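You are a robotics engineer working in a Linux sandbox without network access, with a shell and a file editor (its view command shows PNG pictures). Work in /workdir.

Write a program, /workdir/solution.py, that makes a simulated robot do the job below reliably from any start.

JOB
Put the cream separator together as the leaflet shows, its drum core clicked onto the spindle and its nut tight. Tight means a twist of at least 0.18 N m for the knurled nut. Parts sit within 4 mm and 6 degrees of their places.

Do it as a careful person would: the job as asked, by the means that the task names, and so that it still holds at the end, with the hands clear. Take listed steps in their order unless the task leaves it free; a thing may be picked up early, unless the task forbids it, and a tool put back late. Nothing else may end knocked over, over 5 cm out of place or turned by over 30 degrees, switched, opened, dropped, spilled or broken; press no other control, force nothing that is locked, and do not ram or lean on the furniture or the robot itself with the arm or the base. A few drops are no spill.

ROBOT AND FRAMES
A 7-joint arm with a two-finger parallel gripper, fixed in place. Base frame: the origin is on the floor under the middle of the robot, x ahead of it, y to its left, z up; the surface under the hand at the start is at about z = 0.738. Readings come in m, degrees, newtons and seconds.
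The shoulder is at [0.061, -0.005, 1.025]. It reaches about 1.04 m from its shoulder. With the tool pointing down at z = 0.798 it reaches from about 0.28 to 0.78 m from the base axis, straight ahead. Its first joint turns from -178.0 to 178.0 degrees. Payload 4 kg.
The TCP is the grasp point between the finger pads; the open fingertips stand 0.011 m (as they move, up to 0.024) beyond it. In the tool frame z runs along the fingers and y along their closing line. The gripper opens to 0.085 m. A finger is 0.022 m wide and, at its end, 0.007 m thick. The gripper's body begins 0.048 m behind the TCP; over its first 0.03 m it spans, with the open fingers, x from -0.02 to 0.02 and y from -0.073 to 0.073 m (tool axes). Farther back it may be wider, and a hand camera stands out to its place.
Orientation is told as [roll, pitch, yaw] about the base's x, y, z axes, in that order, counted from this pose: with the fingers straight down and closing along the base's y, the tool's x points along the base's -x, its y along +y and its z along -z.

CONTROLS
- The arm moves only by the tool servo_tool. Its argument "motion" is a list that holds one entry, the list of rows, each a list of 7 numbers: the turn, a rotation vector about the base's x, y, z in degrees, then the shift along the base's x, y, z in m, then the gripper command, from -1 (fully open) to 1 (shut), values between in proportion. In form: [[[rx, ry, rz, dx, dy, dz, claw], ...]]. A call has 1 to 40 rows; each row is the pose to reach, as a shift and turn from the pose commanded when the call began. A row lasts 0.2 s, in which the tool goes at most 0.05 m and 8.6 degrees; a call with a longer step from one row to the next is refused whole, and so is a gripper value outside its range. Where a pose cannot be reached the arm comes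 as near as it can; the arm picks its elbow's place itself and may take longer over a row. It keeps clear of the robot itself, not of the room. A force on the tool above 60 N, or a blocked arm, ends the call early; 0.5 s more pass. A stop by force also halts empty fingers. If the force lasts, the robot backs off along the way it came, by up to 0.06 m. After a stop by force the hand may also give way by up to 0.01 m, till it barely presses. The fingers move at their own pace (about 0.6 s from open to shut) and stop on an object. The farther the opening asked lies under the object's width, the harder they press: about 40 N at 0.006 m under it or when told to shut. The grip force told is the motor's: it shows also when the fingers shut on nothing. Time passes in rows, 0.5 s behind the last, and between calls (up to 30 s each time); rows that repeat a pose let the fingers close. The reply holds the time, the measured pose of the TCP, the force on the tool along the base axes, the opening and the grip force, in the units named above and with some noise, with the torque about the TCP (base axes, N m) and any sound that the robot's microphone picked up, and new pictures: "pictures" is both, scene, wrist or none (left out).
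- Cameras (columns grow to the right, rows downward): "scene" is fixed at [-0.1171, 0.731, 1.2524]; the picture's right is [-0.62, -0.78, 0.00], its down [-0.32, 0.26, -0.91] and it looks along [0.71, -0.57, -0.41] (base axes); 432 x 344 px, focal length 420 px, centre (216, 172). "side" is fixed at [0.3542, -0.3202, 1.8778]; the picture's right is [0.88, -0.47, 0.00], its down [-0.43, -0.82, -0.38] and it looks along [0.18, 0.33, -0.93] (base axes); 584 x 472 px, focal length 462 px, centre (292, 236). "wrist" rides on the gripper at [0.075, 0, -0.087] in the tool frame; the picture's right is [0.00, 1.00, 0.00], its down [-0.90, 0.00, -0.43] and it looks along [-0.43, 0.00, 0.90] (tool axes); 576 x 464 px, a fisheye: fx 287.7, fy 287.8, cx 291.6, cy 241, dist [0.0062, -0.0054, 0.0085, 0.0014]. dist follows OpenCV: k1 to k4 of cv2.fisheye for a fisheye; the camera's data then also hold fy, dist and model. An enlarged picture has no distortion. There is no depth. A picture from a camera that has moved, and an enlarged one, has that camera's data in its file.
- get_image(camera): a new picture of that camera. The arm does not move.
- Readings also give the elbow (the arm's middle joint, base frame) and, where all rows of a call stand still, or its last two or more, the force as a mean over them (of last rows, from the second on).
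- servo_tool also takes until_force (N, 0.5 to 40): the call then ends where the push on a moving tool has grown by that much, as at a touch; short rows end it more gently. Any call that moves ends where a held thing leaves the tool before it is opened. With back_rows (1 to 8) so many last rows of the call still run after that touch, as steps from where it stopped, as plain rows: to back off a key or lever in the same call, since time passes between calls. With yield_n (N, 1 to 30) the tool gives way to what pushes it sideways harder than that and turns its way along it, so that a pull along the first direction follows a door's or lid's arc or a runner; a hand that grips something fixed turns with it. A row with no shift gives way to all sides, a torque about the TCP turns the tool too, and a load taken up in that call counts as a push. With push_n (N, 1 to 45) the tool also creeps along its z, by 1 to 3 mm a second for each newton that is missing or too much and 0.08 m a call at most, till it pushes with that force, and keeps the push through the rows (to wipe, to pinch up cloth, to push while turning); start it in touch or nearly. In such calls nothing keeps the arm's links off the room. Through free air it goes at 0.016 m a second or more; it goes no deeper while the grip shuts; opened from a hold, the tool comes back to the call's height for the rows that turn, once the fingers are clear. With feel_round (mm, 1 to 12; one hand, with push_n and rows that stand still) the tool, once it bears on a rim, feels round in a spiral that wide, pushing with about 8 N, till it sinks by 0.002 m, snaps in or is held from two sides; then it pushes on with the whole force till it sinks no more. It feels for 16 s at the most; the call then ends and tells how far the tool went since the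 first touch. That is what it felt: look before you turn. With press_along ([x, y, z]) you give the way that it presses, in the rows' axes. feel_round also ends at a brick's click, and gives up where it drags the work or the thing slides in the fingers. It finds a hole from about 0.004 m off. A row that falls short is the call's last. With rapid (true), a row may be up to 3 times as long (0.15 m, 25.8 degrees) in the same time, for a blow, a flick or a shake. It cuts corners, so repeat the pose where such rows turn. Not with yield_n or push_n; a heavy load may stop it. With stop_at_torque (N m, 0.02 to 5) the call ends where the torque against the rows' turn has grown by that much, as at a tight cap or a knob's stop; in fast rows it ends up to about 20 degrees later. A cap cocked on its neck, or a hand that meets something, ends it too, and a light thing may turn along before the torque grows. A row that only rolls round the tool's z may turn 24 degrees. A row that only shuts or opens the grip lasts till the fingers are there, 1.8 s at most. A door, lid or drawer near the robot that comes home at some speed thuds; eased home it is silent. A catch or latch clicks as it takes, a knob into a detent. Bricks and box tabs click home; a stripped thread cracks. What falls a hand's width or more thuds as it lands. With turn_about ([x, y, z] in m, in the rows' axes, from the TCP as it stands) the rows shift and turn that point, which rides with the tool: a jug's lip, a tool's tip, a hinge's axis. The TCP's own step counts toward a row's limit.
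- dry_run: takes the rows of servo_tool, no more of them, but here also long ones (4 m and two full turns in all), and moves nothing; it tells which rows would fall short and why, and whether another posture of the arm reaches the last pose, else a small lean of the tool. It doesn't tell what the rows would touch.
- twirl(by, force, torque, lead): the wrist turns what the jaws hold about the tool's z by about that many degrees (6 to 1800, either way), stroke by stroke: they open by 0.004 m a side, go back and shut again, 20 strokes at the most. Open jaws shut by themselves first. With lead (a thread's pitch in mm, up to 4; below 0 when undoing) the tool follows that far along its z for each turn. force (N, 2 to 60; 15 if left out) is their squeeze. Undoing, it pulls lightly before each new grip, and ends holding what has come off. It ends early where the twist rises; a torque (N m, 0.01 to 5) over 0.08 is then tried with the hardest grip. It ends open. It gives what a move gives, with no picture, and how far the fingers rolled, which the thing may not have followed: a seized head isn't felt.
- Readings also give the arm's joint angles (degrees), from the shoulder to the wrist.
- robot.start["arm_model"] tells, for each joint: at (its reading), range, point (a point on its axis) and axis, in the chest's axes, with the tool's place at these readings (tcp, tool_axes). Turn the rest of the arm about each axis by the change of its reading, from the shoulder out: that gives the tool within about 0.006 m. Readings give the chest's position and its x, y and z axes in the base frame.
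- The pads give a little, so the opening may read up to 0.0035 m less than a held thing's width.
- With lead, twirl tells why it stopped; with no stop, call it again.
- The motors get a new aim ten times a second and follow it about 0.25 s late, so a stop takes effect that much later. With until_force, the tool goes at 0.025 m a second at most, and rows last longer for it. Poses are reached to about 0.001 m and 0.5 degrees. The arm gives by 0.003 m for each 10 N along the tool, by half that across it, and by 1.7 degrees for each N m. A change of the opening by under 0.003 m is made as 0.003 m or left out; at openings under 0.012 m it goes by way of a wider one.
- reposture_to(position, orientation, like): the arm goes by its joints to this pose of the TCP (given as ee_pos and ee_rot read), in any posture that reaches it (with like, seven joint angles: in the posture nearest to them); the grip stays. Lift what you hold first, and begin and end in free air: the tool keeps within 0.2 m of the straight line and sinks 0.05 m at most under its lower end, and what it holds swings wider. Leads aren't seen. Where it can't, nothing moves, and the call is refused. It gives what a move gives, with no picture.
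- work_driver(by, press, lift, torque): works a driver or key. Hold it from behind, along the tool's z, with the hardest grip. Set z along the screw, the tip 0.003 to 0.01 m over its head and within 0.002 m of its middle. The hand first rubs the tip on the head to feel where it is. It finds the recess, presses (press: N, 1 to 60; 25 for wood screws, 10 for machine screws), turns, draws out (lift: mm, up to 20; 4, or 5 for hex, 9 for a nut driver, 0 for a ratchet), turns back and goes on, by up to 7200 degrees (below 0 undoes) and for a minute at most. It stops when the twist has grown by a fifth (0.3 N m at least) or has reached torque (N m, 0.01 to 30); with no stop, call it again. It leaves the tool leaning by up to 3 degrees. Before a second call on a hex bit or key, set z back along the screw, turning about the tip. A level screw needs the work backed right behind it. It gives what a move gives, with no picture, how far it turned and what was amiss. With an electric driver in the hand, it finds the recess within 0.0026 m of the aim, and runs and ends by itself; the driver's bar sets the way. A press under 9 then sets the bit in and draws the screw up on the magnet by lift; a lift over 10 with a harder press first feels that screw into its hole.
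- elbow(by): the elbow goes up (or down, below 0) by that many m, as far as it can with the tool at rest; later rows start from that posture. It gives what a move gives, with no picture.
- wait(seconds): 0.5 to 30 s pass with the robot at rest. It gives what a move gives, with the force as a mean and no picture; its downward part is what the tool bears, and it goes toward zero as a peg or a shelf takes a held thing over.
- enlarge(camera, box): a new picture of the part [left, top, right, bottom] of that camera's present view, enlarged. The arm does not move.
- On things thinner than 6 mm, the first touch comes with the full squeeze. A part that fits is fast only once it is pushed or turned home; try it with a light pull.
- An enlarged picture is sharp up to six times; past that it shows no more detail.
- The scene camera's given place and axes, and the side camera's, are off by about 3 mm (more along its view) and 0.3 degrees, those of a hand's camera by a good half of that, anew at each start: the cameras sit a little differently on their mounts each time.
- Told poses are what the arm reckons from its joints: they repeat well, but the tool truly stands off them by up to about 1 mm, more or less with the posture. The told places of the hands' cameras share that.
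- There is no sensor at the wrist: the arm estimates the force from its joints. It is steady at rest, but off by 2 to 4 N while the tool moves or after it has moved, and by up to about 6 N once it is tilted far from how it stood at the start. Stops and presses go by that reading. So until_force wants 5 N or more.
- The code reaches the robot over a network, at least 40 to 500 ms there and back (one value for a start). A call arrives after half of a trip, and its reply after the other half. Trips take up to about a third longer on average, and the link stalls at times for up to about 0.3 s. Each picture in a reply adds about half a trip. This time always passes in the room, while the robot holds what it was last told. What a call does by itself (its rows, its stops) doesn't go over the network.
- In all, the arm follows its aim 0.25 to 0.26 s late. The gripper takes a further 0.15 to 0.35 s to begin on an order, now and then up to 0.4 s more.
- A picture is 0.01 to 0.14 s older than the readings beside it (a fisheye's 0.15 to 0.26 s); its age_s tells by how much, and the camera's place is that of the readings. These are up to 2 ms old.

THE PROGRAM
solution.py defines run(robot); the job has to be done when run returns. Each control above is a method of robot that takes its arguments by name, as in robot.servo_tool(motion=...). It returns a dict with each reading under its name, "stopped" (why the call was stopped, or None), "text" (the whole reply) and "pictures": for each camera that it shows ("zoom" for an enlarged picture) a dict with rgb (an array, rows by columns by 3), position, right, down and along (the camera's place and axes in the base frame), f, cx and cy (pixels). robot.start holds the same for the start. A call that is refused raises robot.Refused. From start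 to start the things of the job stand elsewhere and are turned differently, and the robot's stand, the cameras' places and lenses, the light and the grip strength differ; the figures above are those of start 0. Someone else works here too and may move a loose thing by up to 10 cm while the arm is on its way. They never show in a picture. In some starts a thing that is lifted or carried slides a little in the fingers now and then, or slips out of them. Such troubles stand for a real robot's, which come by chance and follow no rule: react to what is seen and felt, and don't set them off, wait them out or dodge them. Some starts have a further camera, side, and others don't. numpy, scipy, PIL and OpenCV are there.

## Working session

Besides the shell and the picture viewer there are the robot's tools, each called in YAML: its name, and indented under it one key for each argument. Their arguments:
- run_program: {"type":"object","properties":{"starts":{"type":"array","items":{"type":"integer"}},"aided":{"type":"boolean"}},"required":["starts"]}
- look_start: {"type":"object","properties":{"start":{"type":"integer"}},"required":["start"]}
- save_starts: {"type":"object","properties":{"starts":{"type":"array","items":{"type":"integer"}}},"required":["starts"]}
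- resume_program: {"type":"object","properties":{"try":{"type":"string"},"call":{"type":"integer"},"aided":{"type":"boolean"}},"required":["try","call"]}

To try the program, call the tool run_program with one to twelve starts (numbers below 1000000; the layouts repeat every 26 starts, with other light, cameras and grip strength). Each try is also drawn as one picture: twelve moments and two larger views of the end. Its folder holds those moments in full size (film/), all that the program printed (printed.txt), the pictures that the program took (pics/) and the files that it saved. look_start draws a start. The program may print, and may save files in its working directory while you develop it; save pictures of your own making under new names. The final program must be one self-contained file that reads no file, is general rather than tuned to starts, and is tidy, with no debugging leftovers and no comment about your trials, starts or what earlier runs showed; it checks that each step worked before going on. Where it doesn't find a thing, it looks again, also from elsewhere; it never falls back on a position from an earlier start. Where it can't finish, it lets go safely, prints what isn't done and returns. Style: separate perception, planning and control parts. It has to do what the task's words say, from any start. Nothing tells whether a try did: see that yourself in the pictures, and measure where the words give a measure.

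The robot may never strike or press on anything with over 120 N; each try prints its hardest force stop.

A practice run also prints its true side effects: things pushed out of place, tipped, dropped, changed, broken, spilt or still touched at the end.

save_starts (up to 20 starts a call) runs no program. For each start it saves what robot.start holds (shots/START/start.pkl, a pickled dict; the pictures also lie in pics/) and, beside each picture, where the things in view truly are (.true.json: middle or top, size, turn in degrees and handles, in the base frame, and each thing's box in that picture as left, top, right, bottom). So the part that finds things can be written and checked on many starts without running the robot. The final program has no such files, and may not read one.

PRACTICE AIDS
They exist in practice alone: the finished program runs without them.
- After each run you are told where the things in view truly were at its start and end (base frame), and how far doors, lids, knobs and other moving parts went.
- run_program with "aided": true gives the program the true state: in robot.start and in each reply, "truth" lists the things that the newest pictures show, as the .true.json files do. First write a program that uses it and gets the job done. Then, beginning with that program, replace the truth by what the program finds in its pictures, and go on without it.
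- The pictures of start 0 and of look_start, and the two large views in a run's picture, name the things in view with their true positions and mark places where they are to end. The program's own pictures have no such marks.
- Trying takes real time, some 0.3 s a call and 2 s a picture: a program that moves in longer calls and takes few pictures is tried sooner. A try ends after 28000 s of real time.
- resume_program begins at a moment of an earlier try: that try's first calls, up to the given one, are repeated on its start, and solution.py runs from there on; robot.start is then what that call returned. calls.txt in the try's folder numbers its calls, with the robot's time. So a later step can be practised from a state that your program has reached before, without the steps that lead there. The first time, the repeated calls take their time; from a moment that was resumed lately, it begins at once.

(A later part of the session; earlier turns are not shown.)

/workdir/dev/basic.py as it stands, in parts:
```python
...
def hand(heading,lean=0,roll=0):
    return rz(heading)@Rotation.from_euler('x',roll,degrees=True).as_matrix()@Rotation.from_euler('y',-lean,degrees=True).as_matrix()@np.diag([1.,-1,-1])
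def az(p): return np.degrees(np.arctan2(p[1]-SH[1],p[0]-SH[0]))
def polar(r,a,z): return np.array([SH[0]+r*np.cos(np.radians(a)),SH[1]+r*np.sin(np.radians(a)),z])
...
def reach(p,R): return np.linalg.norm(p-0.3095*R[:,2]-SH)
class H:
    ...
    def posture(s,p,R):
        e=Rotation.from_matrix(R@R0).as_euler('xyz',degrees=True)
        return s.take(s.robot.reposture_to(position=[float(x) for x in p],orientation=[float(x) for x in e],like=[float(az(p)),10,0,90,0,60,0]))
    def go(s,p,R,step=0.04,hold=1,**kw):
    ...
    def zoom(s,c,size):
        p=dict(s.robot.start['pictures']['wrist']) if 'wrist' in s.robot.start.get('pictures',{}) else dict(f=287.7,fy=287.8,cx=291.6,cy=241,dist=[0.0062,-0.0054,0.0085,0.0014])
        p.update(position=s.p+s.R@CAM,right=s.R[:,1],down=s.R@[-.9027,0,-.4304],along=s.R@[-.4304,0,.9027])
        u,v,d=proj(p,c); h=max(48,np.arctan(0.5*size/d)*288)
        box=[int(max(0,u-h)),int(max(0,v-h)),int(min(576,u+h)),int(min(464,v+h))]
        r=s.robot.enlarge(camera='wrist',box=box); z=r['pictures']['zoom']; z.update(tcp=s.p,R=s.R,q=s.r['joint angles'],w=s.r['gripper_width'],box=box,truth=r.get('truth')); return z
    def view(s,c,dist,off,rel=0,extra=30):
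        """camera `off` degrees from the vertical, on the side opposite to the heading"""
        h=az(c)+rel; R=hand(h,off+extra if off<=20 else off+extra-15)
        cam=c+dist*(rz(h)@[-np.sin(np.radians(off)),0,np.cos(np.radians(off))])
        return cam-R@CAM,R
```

run_program:
  starts: [0]
  aided: true

```text
start 0: the program ran to its end; ended at 38 s after 25 calls; force stops 0; side effects: none; picture: runs/006_start0/film.png
truly, at the start (base frame, m): cone disc middle [0.608, -0.084, 0.753], turned -152.0 degrees; cone disc middle [0.514, -0.144, 0.753], turned -18.0 degrees; cone disc middle [0.519, -0.271, 0.753], turned 125.0 degrees; drum hood middle [0.485, 0.109, 0.773], turned 96.0 degrees; milk spout middle [0.436, 0.299, 0.754], turned 98.0 degrees; cream spout middle [0.715, -0.329, 0.754], turned 155.0 degrees; float chamber middle [0.639, 0.265, 0.774], turned -76.0 degrees; orange float middle [0.548, -0.001, 0.751], turned -80.0 degrees; milk hopper middle [0.593, 0.446, 0.777], turned -77.0 degrees; red stopper middle [0.703, 0.014, 0.787], turned -92.0 degrees; drum core middle [0.733, -0.078, 0.785], turned -93.0 degrees; knurled nut middle [0.557, -0.391, 0.744], turned 144.0 degrees
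truly, at the end (base frame, m): cone disc middle [0.608, -0.084, 0.753], turned -152.0 degrees; cone disc middle [0.514, -0.144, 0.753], turned -18.0 degrees; cone disc middle [0.519, -0.271, 0.753], turned 125.0 degrees; drum hood middle [0.485, 0.109, 0.773], turned 96.0 degrees; milk spout middle [0.436, 0.299, 0.754], turned 98.0 degrees; cream spout middle [0.715, -0.329, 0.754], turned 155.0 degrees; float chamber middle [0.639, 0.265, 0.774], turned -76.0 degrees; orange float middle [0.548, -0.001, 0.751], turned -80.0 degrees; milk hopper middle [0.593, 0.446, 0.777], turned -77.0 degrees; red stopper middle [0.703, 0.014, 0.787], turned -92.0 degrees; drum core middle [0.733, -0.078, 0.785], turned -93.0 degrees; knurled nut middle [0.557, -0.391, 0.744], turned 144.0 degrees
truly, parts that move: cherry stoner lever turns from 0 (shut) to 74 (open) degrees: -0 at the start, -0 to -0 on the way, -0 at the end
[22.7, 1.9, -10.7, 103.7, 0.4, 54.5, -0.2]
[-14.0, -6.5, 23.4, 117.0, 4.6, 49.3, -4.8] [-0.0006  0.0005 -0.0003]
[-0.3, -5.5, 9.2, 116.6, 1.1, 48.9, -0.8] [ 0.0008  0.0002 -0.0004]
[13.3, -5.4, -6.0, 116.4, -0.6, 48.9, 0.6] [-0.0005 -0.0002  0.0007]
[26.9, -5.1, -20.3, 115.9, -3.9, 49.1, 4.8] [-0.0005 -0.0001 -0.0003]
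[40.3, -5.7, -34.8, 115.6, -6.5, 49.1, 7.6] [ 0.0008 -0.0001  0.0001]
[62.7, 27.4, -35.4, 80.7, 23.2, 52.9, -16.9] [ 0.0002 -0.     -0.0005]
[44.0, 25.8, -29.1, 81.4, 18.1, 51.1, -13.0] [0.     0.0002 0.0005]
[26.6, 24.8, -21.9, 81.3, 13.7, 51.0, -9.9] [-0.0002 -0.0008  0.0002]
[9.3, 24.0, -14.6, 81.4, 9.0, 50.5, -6.6] [-0.0003 -0.0002  0.    ]
[-7.6, 23.5, -6.9, 81.7, 4.4, 50.0, -3.5] [ 0.0001  0.0006 -0.0002]
[-26.1, 23.2, -1.4, 81.8, 0.6, 50.0, -0.2] [-0.0002 -0.0001 -0.0002]
[-41.3, 23.1, 5.8, 81.9, -3.5, 50.2, 2.9] [ 0. -0.  0.]
```

```bash
cd /workdir; cat > dev/mont.py <<'EOF'
import cv2,numpy as np
def mont(ims,name,cols=4,size=None,rgb=True):
    if size is None: size=ims[0].shape[1::-1]
    ims=[cv2.resize(np.ascontiguousarray(i[:,:,::-1] if rgb else i),size,interpolation=cv2.INTER_AREA) for i in ims]
    while len(ims)%cols: ims.append(ims[0]*0)
    cv2.imwrite(name,np.vstack([np.hstack(ims[i:i+cols]) for i in range(0,len(ims),cols)]))
EOF
cd dev; python3 -c "
from mont import *
import pickle
L=pickle.load(open('../runs/006_start0/log.pkl','rb'))
mont([l['rgb'] for l in L],'../my/t.jpg',4,(432,348))"
```

```text
(no output)
```

View /workdir/my/t.jpg

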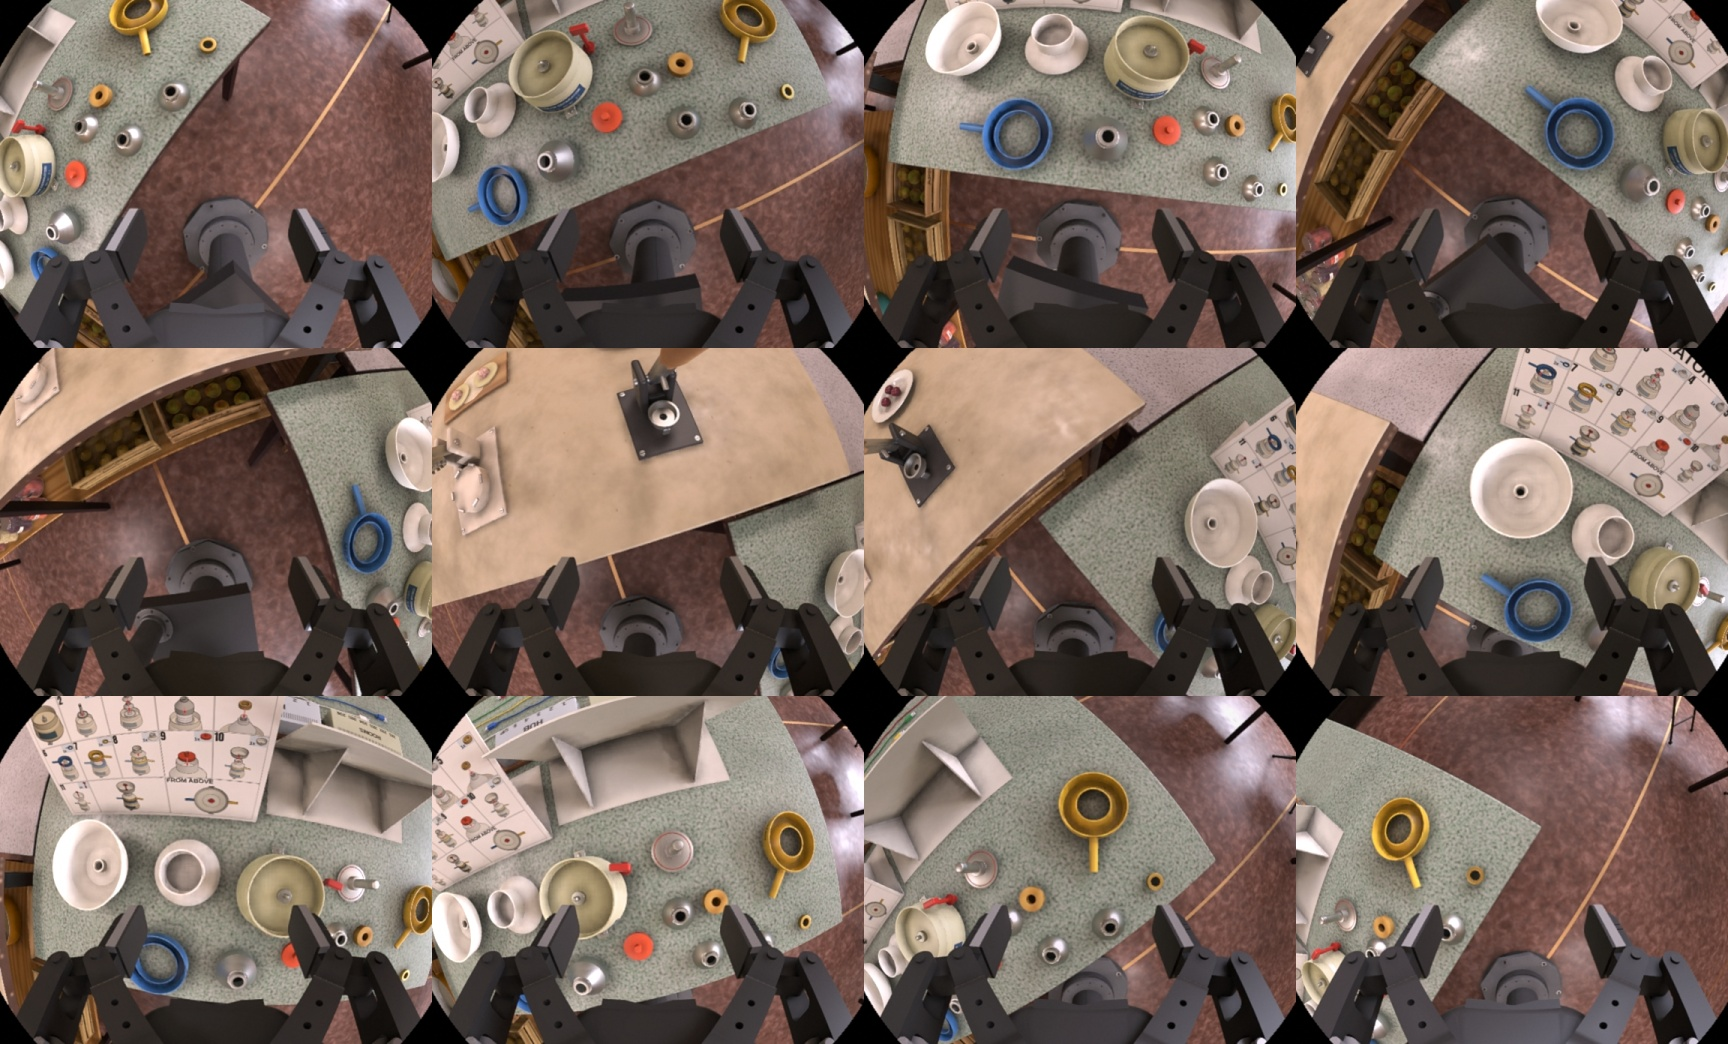

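```bash
cd /workdir; cat dev/basic.py > solution.py; cat >> solution.py <<'EOF'
def run(robot):
    h=H(robot); log=[]
    h.posture(polar(0.42,az(h.p),1.07),hand(az(h.p),20))
    T={t['name']:t for t in robot.start['truth']}
    items=[(n,np.array(t['centre']),max(t['size'])) for n,t in T.items()]
    items+=[('base',np.array([0.645,0.09,0.80]),0.18),('ring',np.array([0.62,-0.155,0.75]),0.06)]
    items.sort(key=lambda i:-np.arctan2(i[1][1],i[1][0]))
    for n,c,s in items:
        V=[(0,0,0.26),(35,30,0.28),(35,-30,0.28),(60,0,0.40)]
        if n=='base': V+=[(0,90,0.26),(0,-90,0.26),(70,0,0.38)]
        if n in('milk spout','drum hood','orange float'): V[3]=(58,50,0.36)
        if n=='red stopper': V[3]=(60,35,0.40)
        for off,rel,dist in V:
            p,R=h.view(c,dist,off,rel,extra=10 if abs(rel)>60 else 25)
            if reach(p,R)>0.725 or reach(p,R)<0.25: print('skip',n,off,rel,reach(p,R)); continue
            if p[2]<0.9: h.go(p+[0,0,0.07],R)
            h.go(p,R,hold=2)
            z=h.zoom(c,s*1.25); z['name']=n; z['off']=off; log.append(z)
            if n=='base' and off<70:
                z=h.zoom(c+[0,0,0.03],0.05); z['name']=n; z['off']=off; log.append(z)
            if p[2]<0.9: h.go(p+[0,0,0.07],R)
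    pickle.dump(log,open('log.pkl','wb'))
EOF
cd dev; python3 -c "
from basic import *
h=H.__new__(H)
for c,o,d in (([.645,.09,.8],70,.38),([.557,-.391,.744],60,.4),([.733,-.078,.785],60,.4),([.557,-.391,.744],0,.26),([.557,-.391,.744],35,.28)): 
    p,R=h.view(np.array(c),d,o,0,25);print(p,reach(p,R))
"
```

```text
[0.36387889 0.0467506  0.84099968] 0.13028328449153265
[ 0.32883673 -0.21149932  0.8437673 ] 0.09113611688827643
[ 0.44462195 -0.04457728  0.8847673 ] 0.10231025131590654
[ 0.5324747  -0.37170544  0.89345485] 0.4933857460458771
[ 0.43744676 -0.29694503  0.85881127] 0.26665452395584194
```

```bash
cd /workdir; sed -i 's/R=hand(h,off+extra if off<=20 else off+extra-15)/R=hand(h,off+extra)/' dev/basic.py; cat dev/basic.py > solution.py; cat >> solution.py <<'EOF'
def run(robot):
    h=H(robot); log=[]
    h.posture(polar(0.42,az(h.p),1.07),hand(az(h.p),20))
    T={t['name']:t for t in robot.start['truth']}
    items=[(n,np.array(t['centre']),max(t['size'])) for n,t in T.items()]
    items+=[('base',np.array([0.645,0.09,0.80]),0.18),('ring',np.array([0.62,-0.155,0.75]),0.06)]
    items.sort(key=lambda i:-np.arctan2(i[1][1],i[1][0]))
    for n,c,s in items:
        V=[(0,0,0.28,20),(25,40,0.31,10),(25,-40,0.31,10),(52,50,0.42,0)]
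        if n=='base': V+=[(0,90,0.26,5),(0,-90,0.26,5),(52,-45,0.38,0)]
        for off,rel,dist,ex in V:
            p,R=h.view(c,dist,off,rel,extra=ex)
            if reach(p,R)>0.725 or reach(p,R)<0.27: print('skip',n,off,rel,reach(p,R)); continue
            h.go(p,R,hold=2)
            z=h.zoom(c,s*1.25); z['name']=n; z['off']=off; log.append(z)
            if n=='base':
                z=h.zoom(c+[0,0,0.03],0.05); z['name']=n; z['off']=off; log.append(z)
    pickle.dump(log,open('log.pkl','wb'))
EOF
```

```text
(no output)
```

run_program:
  starts: [0]
  aided: true

```text
start 0: the program ran to its end; ended at 208 s after 110 calls; force stops 0; side effects: none; picture: runs/007_start0/film.png
truly, at the start (base frame, m): cone disc middle [0.608, -0.084, 0.753], turned -152.0 degrees; cone disc middle [0.514, -0.144, 0.753], turned -18.0 degrees; cone disc middle [0.519, -0.271, 0.753], turned 125.0 degrees; drum hood middle [0.485, 0.109, 0.773], turned 96.0 degrees; milk spout middle [0.436, 0.299, 0.754], turned 98.0 degrees; cream spout middle [0.715, -0.329, 0.754], turned 155.0 degrees; float chamber middle [0.639, 0.265, 0.774], turned -76.0 degrees; orange float middle [0.548, -0.001, 0.751], turned -80.0 degrees; milk hopper middle [0.593, 0.446, 0.777], turned -77.0 degrees; red stopper middle [0.703, 0.014, 0.787], turned -92.0 degrees; drum core middle [0.733, -0.078, 0.785], turned -93.0 degrees; knurled nut middle [0.557, -0.391, 0.744], turned 144.0 degrees
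truly, at the end (base frame, m): cone disc middle [0.608, -0.084, 0.753], turned -152.0 degrees; cone disc middle [0.514, -0.144, 0.753], turned -18.0 degrees; cone disc middle [0.519, -0.271, 0.753], turned 125.0 degrees; drum hood middle [0.485, 0.109, 0.773], turned 96.0 degrees; milk spout middle [0.436, 0.299, 0.754], turned 98.0 degrees; cream spout middle [0.715, -0.329, 0.754], turned 155.0 degrees; float chamber middle [0.639, 0.265, 0.774], turned -76.0 degrees; orange float middle [0.548, -0.001, 0.751], turned -80.0 degrees; milk hopper middle [0.593, 0.446, 0.777], turned -77.0 degrees; red stopper middle [0.703, 0.014, 0.787], turned -92.0 degrees; drum core middle [0.733, -0.078, 0.785], turned -93.0 degrees; knurled nut middle [0.557, -0.391, 0.744], turned 144.0 degrees
truly, parts that move: cherry stoner lever turns from 0 (shut) to 74 (open) degrees: -0 at the start, -0 to -0 on the way, -0 at the end
```

```bash
cd /workdir/dev; python3 -c "
from mont import *
import pickle
L=pickle.load(open('../runs/007_start0/log.pkl','rb'))
print([(i,l['name'],l['off']) for i,l in enumerate(L)])
mont([l['rgb'] for l in L],'../my/t.jpg',9,(220,220))"
```

```text
[(0, 'milk hopper', 0), (1, 'milk hopper', 25), (2, 'milk hopper', 25), (3, 'milk hopper', 52), (4, 'milk spout', 0), (5, 'milk spout', 25), (6, 'milk spout', 25), (7, 'milk spout', 52), (8, 'float chamber', 0), (9, 'float chamber', 25), (10, 'float chamber', 25), (11, 'float chamber', 52), (12, 'drum hood', 0), (13, 'drum hood', 25), (14, 'drum hood', 25), (15, 'drum hood', 52), (16, 'base', 0), (17, 'base', 0), (18, 'base', 25), (19, 'base', 25), (20, 'base', 25), (21, 'base', 25), (22, 'base', 52), (23, 'base', 52), (24, 'base', 0), (25, 'base', 0), (26, 'base', 0), (27, 'base', 0), (28, 'base', 52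), (29, 'base', 52), (30, 'red stopper', 0), (31, 'red stopper', 25), (32, 'red stopper', 25), (33, 'red stopper', 52), (34, 'orange float', 0), (35, 'orange float', 25), (36, 'orange float', 25), (37, 'orange float', 52), (38, 'drum core', 0), (39, 'drum core', 25), (40, 'drum core', 25), (41, 'drum core', 52), (42, 'ring', 0), (43, 'ring', 25), (44, 'ring', 25), (45, 'ring', 52), (46, 'cream spout', 0), (47, 'cream spout', 25), (48, 'cream spout', 25), (49, 'cream spout', 52), (50, 'cone disc', 0), (51, 'cone disc', 25), (52, 'cone disc', 25), (53, 'cone disc', 52), (54, 'knurled nut', 0), (55, 'knurled nut', 25), (56, 'knurled nut', 25), (57, 'knurled nut', 52)]
```

View /workdir/my/t.jpg

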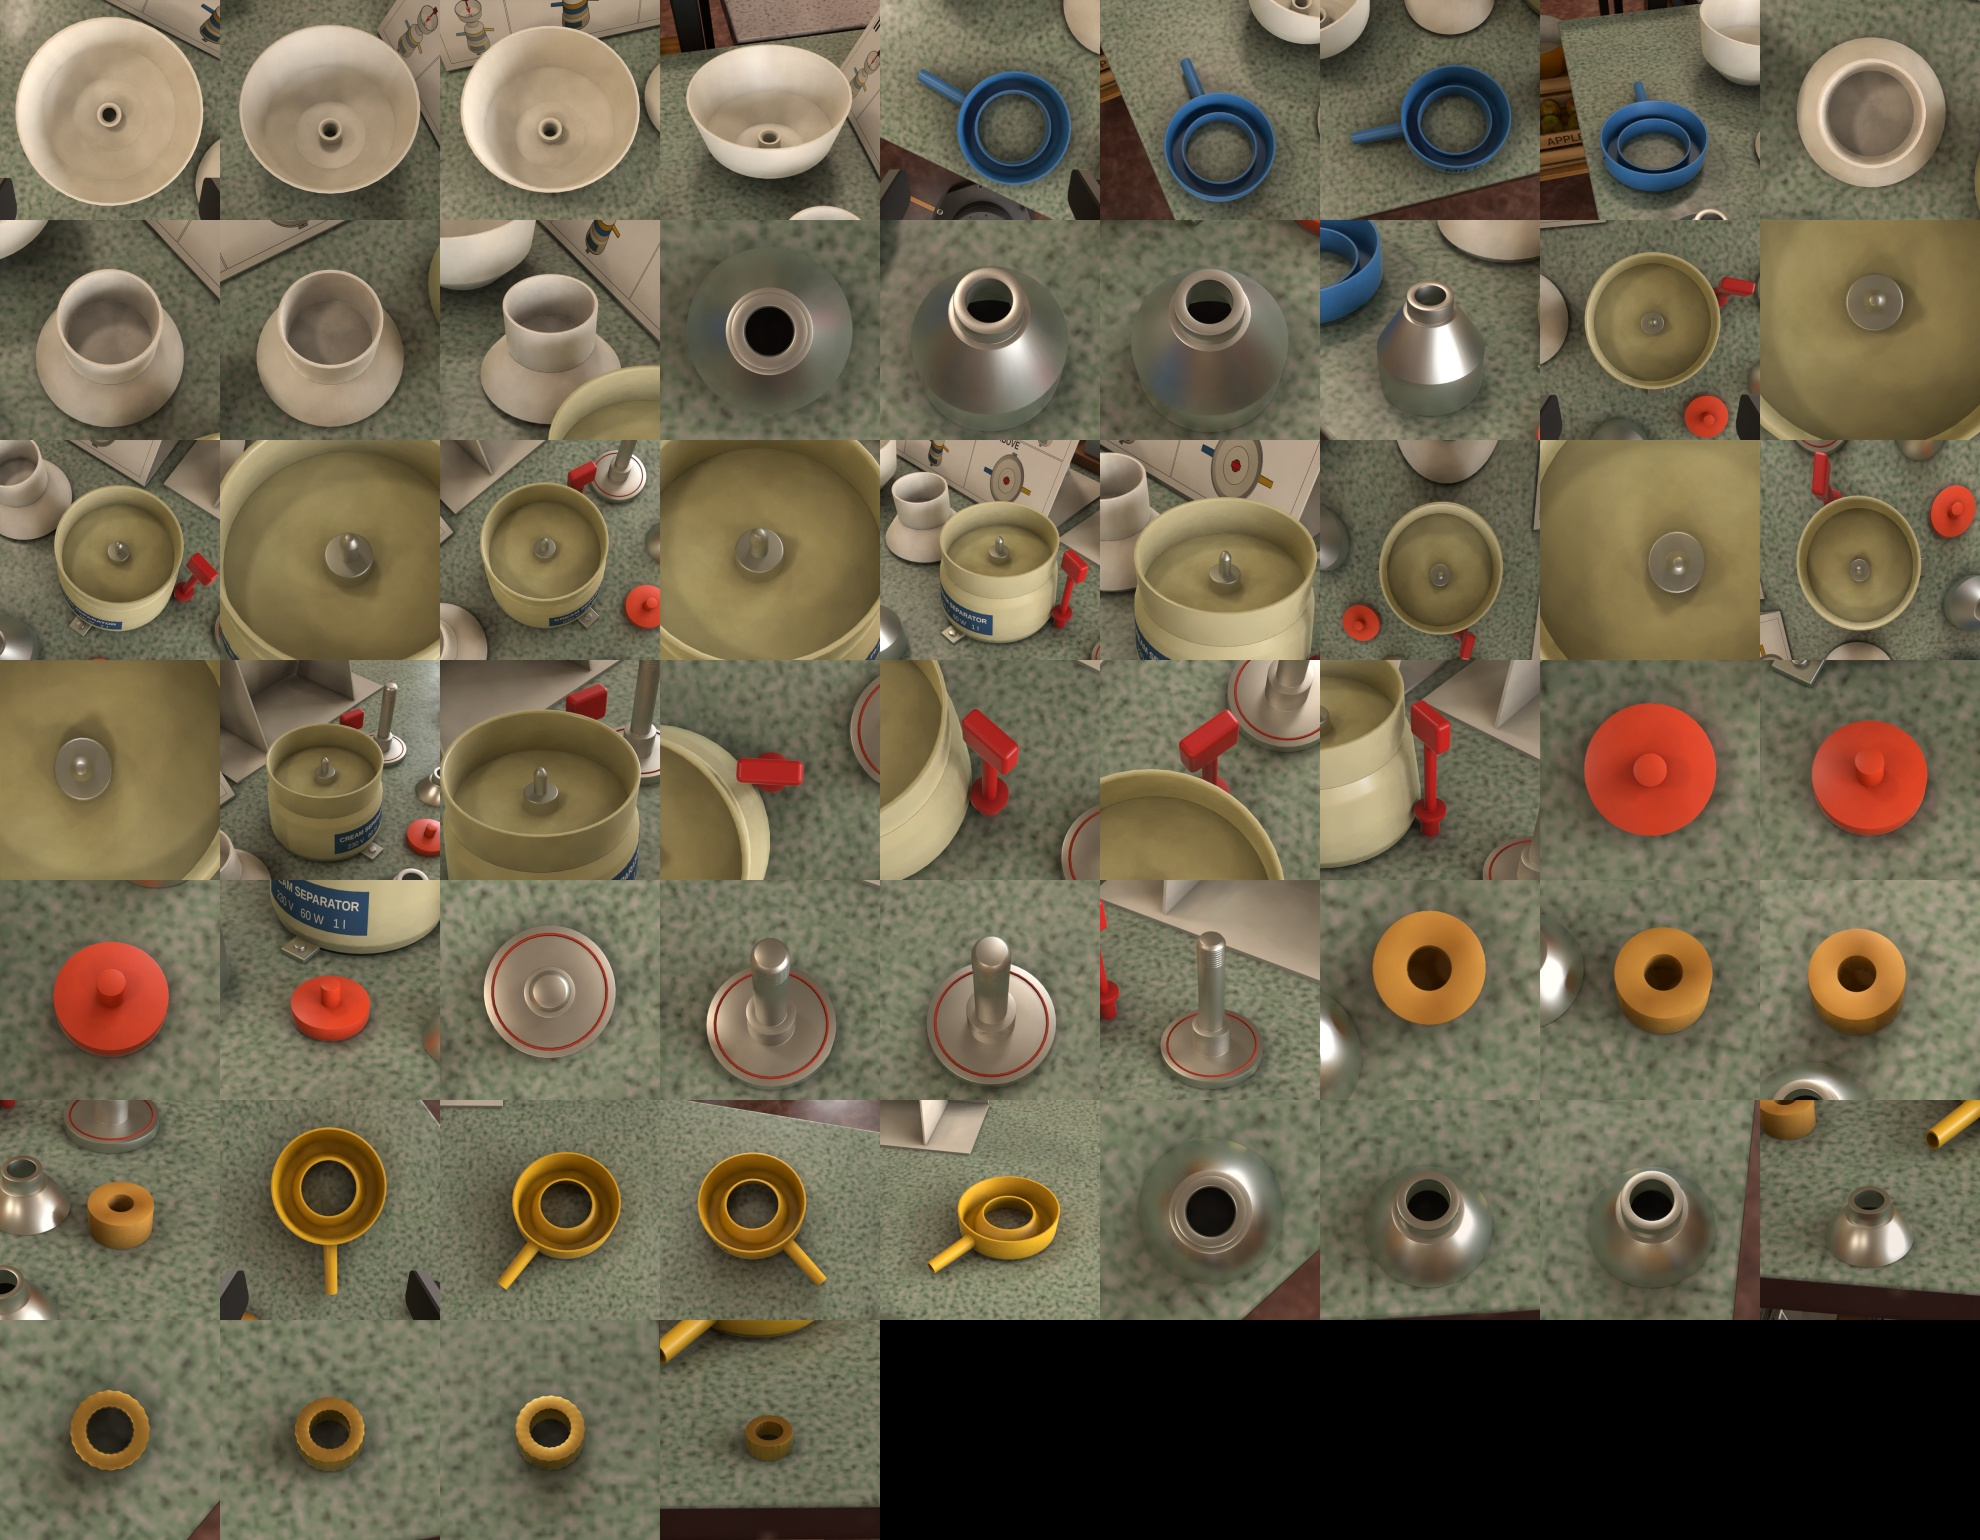

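```bash
cd /workdir/dev; cat > cam.py <<'EOF'
import numpy as np, cv2, pickle
from scipy.spatial.transform import Rotation
class View:
    def __init__(s,p,mount=np.zeros(6)):
        s.p=p; s.rgb=p['rgb']; A=np.column_stack([p['right'],p['down'],p['along']]); u,_,vt=np.linalg.svd(A); s.A0=u@vt; s.c0=np.array(p['position'],float)
        s.f=np.array([p['f'],p.get('fy',p['f'])]); s.pp=np.array([p['cx'],p['cy']])-0.5; s.k=p.get('dist') if p.get('model')=='fisheye' else None
        s.set(mount)
    def set(s,m):
        s.c=s.c0+s.A0@m[:3]; s.A=s.A0@Rotation.from_rotvec(m[3:6]).as_matrix()
    def project(s,P):
        d=(P-s.c)@s.A
        if s.k is None: return s.pp+s.f*d[...,:2]/np.maximum(d[...,2:],1e-4)
        r=np.hypot(d[...,0],d[...,1])+1e-12; t=np.arctan2(r,d[...,2]); k=s.k; t2=t*t
        return s.pp+s.f*d[...,:2]*(t*(1+t2*(k[0]+t2*(k[1]+t2*(k[2]+t2*k[3]))))/r)[...,None]
    def ray(s,uv):
        n=(np.asarray(uv,float)-s.pp)/s.f
        if s.k is None: d=np.concatenate([n,np.ones_like(n[...,:1])],-1)
        else:
            td=np.linalg.norm(n,axis=-1)+1e-12; t=td.copy(); k=s.k
            for _ in range(8): t2=t*t; t=td/(1+t2*(k[0]+t2*(k[1]+t2*(k[2]+t2*k[3]))))
            d=np.concatenate([n*(np.sin(t)/td)[...,None],np.cos(t)[...,None]],-1)
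        return d@s.A.T
    def plane(s,uv,z):
        d=s.ray(uv); return s.c+d*((z-s.c[2])/d[...,2])[...,None]
    def ortho(s,x0,y0,n,step,z,m=None):
        X,Y=np.meshgrid(x0+step*np.arange(n),y0+step*np.arange(m or n)); uv=s.project(np.dstack([X,Y,X*0+z])).astype(np.float32)
        h,w=s.rgb.shape[:2]
        return cv2.remap(s.rgb,uv[...,0],uv[...,1],cv2.INTER_CUBIC),(uv[...,0]>2)&(uv[...,0]<w-3)&(uv[...,1]>2)&(uv[...,1]<(h-3 if s.k is None else 270))
EOF
cat > ba.py <<'EOF'
from cam import *
from scipy.optimize import least_squares
L=pickle.load(open('../runs/007_start0/log.pkl','rb'))+pickle.load(open('../runs/006_start0/log.pkl','rb'))+[l['zoom'] for l in pickle.load(open('../runs/005_start0/log.pkl','rb'))]
V=[View(p) for p in L]; st=0.0007; x0,y0=0.3,-0.5; Z=0.738
O=[]
for v in V:
    im,ok=v.ortho(x0,y0,860,st,Z,1640); f=cv2.GaussianBlur(im.astype(np.float32),(0,0),5)+1
    tab=ok&(f[...,1]>f[...,0]*0.97)&(f[...,1]>f[...,2]*1.05)&(f[...,1]<f[...,2]*1.4)
    tab=cv2.erode(tab.astype(np.uint8),np.ones((45,45),np.uint8))
    g=np.log(im.astype(np.float32).sum(2)+10); g=cv2.GaussianBlur(g,(0,0),1.5)-cv2.GaussianBlur(g,(0,0),6)
    O.append((g.astype(np.float16),tab[::25,::25]))
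M=[]
for i in range(len(V)):
  for j in range(i):
    ys,xs=np.nonzero(O[i][1]&O[j][1]); m=[]
    for k in np.random.permutation(len(ys))[:14]:
        y,x=ys[k]*25,xs[k]*25
        if min(x,y)<30 or x>825 or y>1600: continue
        c=cv2.matchTemplate(O[j][0][y-30:y+31,x-30:x+31].astype(np.float32),O[i][0][y-18:y+19,x-18:x+19].astype(np.float32),cv2.TM_CCOEFF_NORMED)
        _,mx,_,(a,b)=cv2.minMaxLoc(c)
        if mx<0.8 or min(a,b)==0 or max(a,b)==24: continue
        da=0.5*(c[b,a-1]-c[b,a+1])/(c[b,a-1]-2*mx+c[b,a+1]); db=0.5*(c[b-1,a]-c[b+1,a])/(c[b-1,a]-2*mx+c[b+1,a])
        m.append(np.r_[V[i].project(np.array([x0+x*st,y0+y*st,Z])),V[j].project(np.array([x0+(x+a+da-12)*st,y0+(y+b+db-12)*st,Z]))])
    if len(m)>2: M.append((i,j,np.array(m)))
print(len(M),sum(len(m[2]) for m in M))
pp=[v.pp.copy() for v in V]; ff=[v.f.copy() for v in V]
def res(x):
    for v,p,f in zip(V,pp,ff):
        v.set(x[:6]*1e-3)
        if v.k is not None and len(x)>7: v.pp=p+x[7:9]; v.f=f*(1+x[9]*1e-3)
        elif len(x)>7: v.f=f*(1+x[10]*1e-3)
    return np.concatenate([(V[i].plane(m[:,:2],Z+x[6]*1e-3)-V[j].plane(m[:,2:],Z+x[6]*1e-3))[:,:2].ravel() for i,j,m in M])*1e3
for n in (7,11):
    r=least_squares(res,np.zeros(n),loss='soft_l1',f_scale=0.5); print(np.round(r.x,2),np.std(res(r.x*0)),np.std(r.fun),np.median(abs(r.fun)))
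EOF
time python3 ba.py
```

```text
182 1480
[ 1.48  0.76  0.72 -0.78 -2.92  1.94 -0.06] 1.8805492005934983 0.4960440705594798 0.3288612787480938
[ 1.57  0.71  1.27 -0.76 -3.19  1.96  0.   -0.03 -0.21 -1.15 -1.17] 1.8805492005934983 0.48005171365964516 0.3142955417124449
real	0m12.438s
user	0m12.471s
sys	0m1.494s
```

```bash
cd /workdir/dev; cat > rz.py <<'EOF'
from cam import *
from mont import *
from scipy.optimize import minimize
from scipy.ndimage import maximum_filter
M0=np.array([1.48,0.76,0.72,-0.78,-2.92,1.94])*1e-3
L=pickle.load(open('../runs/007_start0/log.pkl','rb'))
C={'milk hopper':(.593,.446,.09,.085),'milk spout':(.436+.0315*.139,.299-.0315*.99,.07,.04),'float chamber':(.639,.265,.07,.08),'drum hood':(.485,.109,.045,.075),'base':(.655,.095,.085,.125),'orange float':(.548,-.001,.035,.035),'drum core':(.733,-.076,.045,.1),'ring':(.622,-.155,.03,.035),'cream spout':(.715+.0315*.906,-.329-.0315*.423,.07,.04),'cone disc':(.519,-.271,.04,.04),'knurled nut':(.557,-.391,.025,.025)}
def grads(v,s):
    g=cv2.GaussianBlur(np.sqrt(v.rgb.astype(np.float32)),(0,0),s); return np.dstack([cv2.Sobel(g,-1,1,0),cv2.Sobel(g,-1,0,1)])
def hough(V,G,c,rs,zs,n=90):
    a=np.arange(n)*2*np.pi/n; R,Z=np.meshgrid(rs,zs); out=0
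    P=np.stack([c[0]+R.ravel()[:,None]*np.cos(a),c[1]+R.ravel()[:,None]*np.sin(a),0.738+Z.ravel()[:,None]+0*a],-1)
    for v,g in zip(V,G):
        uv=v.project(P).astype(np.float32); t=np.roll(uv,-1,1)-np.roll(uv,1,1); t/=np.linalg.norm(t,axis=-1,keepdims=True)
        gx=cv2.remap(g[...,:3].copy(),uv[...,0],uv[...,1],1); gy=cv2.remap(g[...,3:].copy(),uv[...,0],uv[...,1],1)
        gn=np.linalg.norm(gx*t[...,1:]-gy*t[...,:1],axis=-1); gt=np.linalg.norm(gx*t[...,:1]+gy*t[...,1:],axis=-1)
        out=out+np.sqrt(np.maximum(gn-3*gt,0)).mean(1)
    return out.reshape(R.shape)/len(V)
ims=[];CC={}
for n,(x,y,rm,zm) in C.items():
    V=[View(p,M0) for p in L if p['name']==n]
    G=[grads(v,2) for v in V]
    f=lambda c:-(hough(V[:1],G[:1],c,np.arange(.004,rm,.0004),[{'milk hopper':.078,'float chamber':.072,'drum hood':.069,'base':.105,'orange float':.012,'drum core':.008,'knurled nut':.012}.get(n,.03)])**4).mean()
    g=[(x+i*.001,y+j*.001) for i in range(-14,15) for j in range(-14,15) if n in('base','ring') or max(abs(i),abs(j))<5]; c=min(g,key=f)
    c=minimize(lambda d:f(c+d*1e-3),[0,0],method='Nelder-Mead',options=dict(initial_simplex=[[0,0],[.5,0],[0,.5]],xatol=.02)).x*1e-3+c
    CC[n]=c
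    G=[grads(v,1.2) for v in V]; rs=np.arange(.002,rm,.0005); zs=np.arange(-.005,zm,.0007)
    Hh=hough(V,G,c,rs,zs); pk=np.argwhere((Hh==maximum_filter(Hh,(7,3))))
    pk=sorted(pk,key=lambda p:-Hh[tuple(p)])[:12]
    print(n,np.round(c,4),[(round(rs[j]*1e3,1).item(),round(zs[i]*1e3,1).item(),round(float(Hh[i,j]),2)) for i,j in pk])
    S=max(rm,zm+.005); im=cv2.warpAffine((Hh/Hh.max()*255).astype(np.uint8),np.array([[.0005*440/S,0,.002*440/S],[0,-.0007*440/S,440]]),(440,440)); im=cv2.cvtColor(im,cv2.COLOR_GRAY2BGR)
    for k in np.arange(0,S,.01):
        cv2.putText(im,'%d'%round(k*1e3),(int(k*440/S),435),0,.35,(0,255,255)); cv2.putText(im,'%d'%round(k*1e3),(0,int(440-(k+.005)*440/S)),0,.35,(0,255,255))
        for l in np.arange(0,S,.01): cv2.circle(im,(int(l*440/S),int(440-(k+.005)*440/S)),1,(0,0,255),-1)
    cv2.putText(im,n,(200,15),0,.5,(0,255,0)); ims.append(im)
mont(ims,'../my/t.jpg',4,rgb=False); pickle.dump(CC,open('centres0.pkl','wb'))
EOF
time python3 rz.py; python3 -c "
from mont import *
import pickle
L=pickle.load(open('../runs/007_start0/log.pkl','rb'))
mont([L[i]['rgb'] for i in (22,23,29,3,7,49,15,41,33)],'../my/t2.jpg',3)"
```

```text
milk hopper [0.5928 0.4456] [(8.0, 21.6, 3.35), (84.5, 78.3, 3.2), (13.5, 24.4, 2.13), (82.0, 79.0, 1.62), (8.5, 0.6, 1.46), (7.5, 36.3, 1.4), (7.0, 46.1, 1.27), (13.0, 31.4, 1.26), (6.5, 72.0, 1.23), (6.5, 65.7, 1.23), (7.0, 51.0, 1.22), (6.0, 84.6, 1.18)]
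milk spout [0.4402 0.2682] [(46.5, 19.5, 3.08), (63.5, 31.4, 2.41), (42.5, 9.0, 1.65), (61.0, 14.6, 1.49), (44.0, 0.6, 1.49), (42.0, 13.9, 1.45), (65.5, 4.8, 1.42), (60.0, 8.3, 1.33), (46.0, -2.2, 1.24), (62.0, 0.6, 1.13), (63.0, -4.3, 1.09), (56.5, 21.6, 0.99)]
float chamber [0.6388 0.2639] [(38.0, 72.0, 2.32), (65.5, 6.2, 2.07), (35.0, 72.0, 2.0), (59.0, 36.3, 1.06), (57.5, 43.3, 1.02), (31.0, 60.1, 1.02), (36.0, 67.1, 1.01), (53.5, 62.2, 1.0), (61.0, 27.2, 0.99), (51.0, 74.8, 0.96), (31.5, 55.2, 0.94), (52.0, 69.9, 0.91)]
drum hood [0.4845 0.1091] [(10.5, 69.2, 3.24), (19.0, 59.4, 1.86), (16.0, 69.2, 1.69), (10.5, 57.3, 1.44), (18.5, 65.0, 1.31), (11.0, 49.6, 1.25), (10.5, 52.4, 1.21), (11.0, 41.2, 1.14), (12.0, 23.7, 1.11), (12.5, 9.7, 1.08), (18.0, 74.1, 1.08), (40.0, 30.0, 1.08)]
base [0.656 0.089] [(65.5, 95.8, 1.45), (11.5, 78.3, 1.35), (63.0, 95.1, 1.18), (61.0, 76.2, 0.83), (63.5, 66.4, 0.82), (12.5, 68.5, 0.76), (58.0, 88.8, 0.74), (11.0, 91.6, 0.69), (70.5, 72.7, 0.65), (73.5, 60.8, 0.63), (71.5, 51.0, 0.62), (72.0, 66.4, 0.6)]
orange float [ 0.5476 -0.0011] [(29.0, 11.8, 2.35), (7.0, 26.5, 1.32), (29.5, 6.2, 1.3), (7.0, 12.5, 0.9), (28.0, 20.2, 0.86), (30.5, -2.9, 0.83), (27.0, 30.7, 0.82), (27.5, 25.8, 0.8), (26.5, 34.9, 0.73), (7.0, 18.8, 0.71), (32.5, 5.5, 0.57), (6.5, 34.9, 0.49)]
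drum core [ 0.7331 -0.0781] [(34.5, 6.9, 2.67), (36.5, 6.9, 2.67), (41.0, 6.9, 1.91), (7.5, 92.3, 1.41), (36.0, -5.0, 1.29), (35.0, 19.5, 1.26), (42.0, -0.8, 1.23), (33.0, 22.3, 1.21), (39.0, 22.3, 1.2), (39.5, 18.8, 1.18), (42.5, -5.0, 1.18), (32.5, 26.5, 1.17)]
ring [ 0.6288 -0.1577] [(9.5, 20.9, 2.69), (24.0, 20.2, 1.8), (9.0, 30.7, 1.07), (23.0, 30.7, 0.88), (24.5, 2.0, 0.76), (22.5, 34.9, 0.71), (9.5, 5.5, 0.65), (25.5, 8.3, 0.55), (6.0, 13.2, 0.5), (28.0, 13.2, 0.44), (9.0, -5.0, 0.43), (4.5, 10.4, 0.42)]
cream spout [ 0.7429 -0.3427] [(32.0, 24.4, 3.82), (63.5, 32.8, 2.72), (65.5, 32.8, 2.59), (42.0, 14.6, 1.51), (37.0, 17.4, 1.5), (40.0, 13.2, 1.37), (47.0, 6.9, 1.32), (43.5, 7.6, 1.26), (65.0, 5.5, 1.25), (44.5, 0.6, 1.19), (60.5, 17.4, 1.16), (59.5, 8.3, 0.97)]
cone disc [ 0.5185 -0.2713] [(10.5, 30.0, 3.24), (10.5, 19.5, 1.68), (15.0, 30.0, 1.54), (18.0, 20.9, 1.25), (10.0, 39.1, 1.18), (11.5, 4.8, 1.17), (11.0, 9.7, 1.14), (17.5, 25.1, 1.05), (15.5, 20.9, 1.05), (17.0, 34.9, 0.96), (13.0, 25.1, 0.9), (8.0, 24.4, 0.9)]
knurled nut [ 0.5568 -0.3915] [(10.0, 12.5, 2.15), (17.0, 11.8, 1.39), (10.5, 0.6, 0.97), (17.5, 0.6, 0.74), (17.5, 3.4, 0.73), (9.5, 24.4, 0.69), (18.0, -2.9, 0.68), (11.5, 16.0, 0.66), (13.5, 14.6, 0.62), (16.5, 20.9, 0.58), (13.0, 19.5, 0.58), (12.5, 8.3, 0.57)]
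real	0m20.678s
user	0m20.351s
sys	0m1.020s
```

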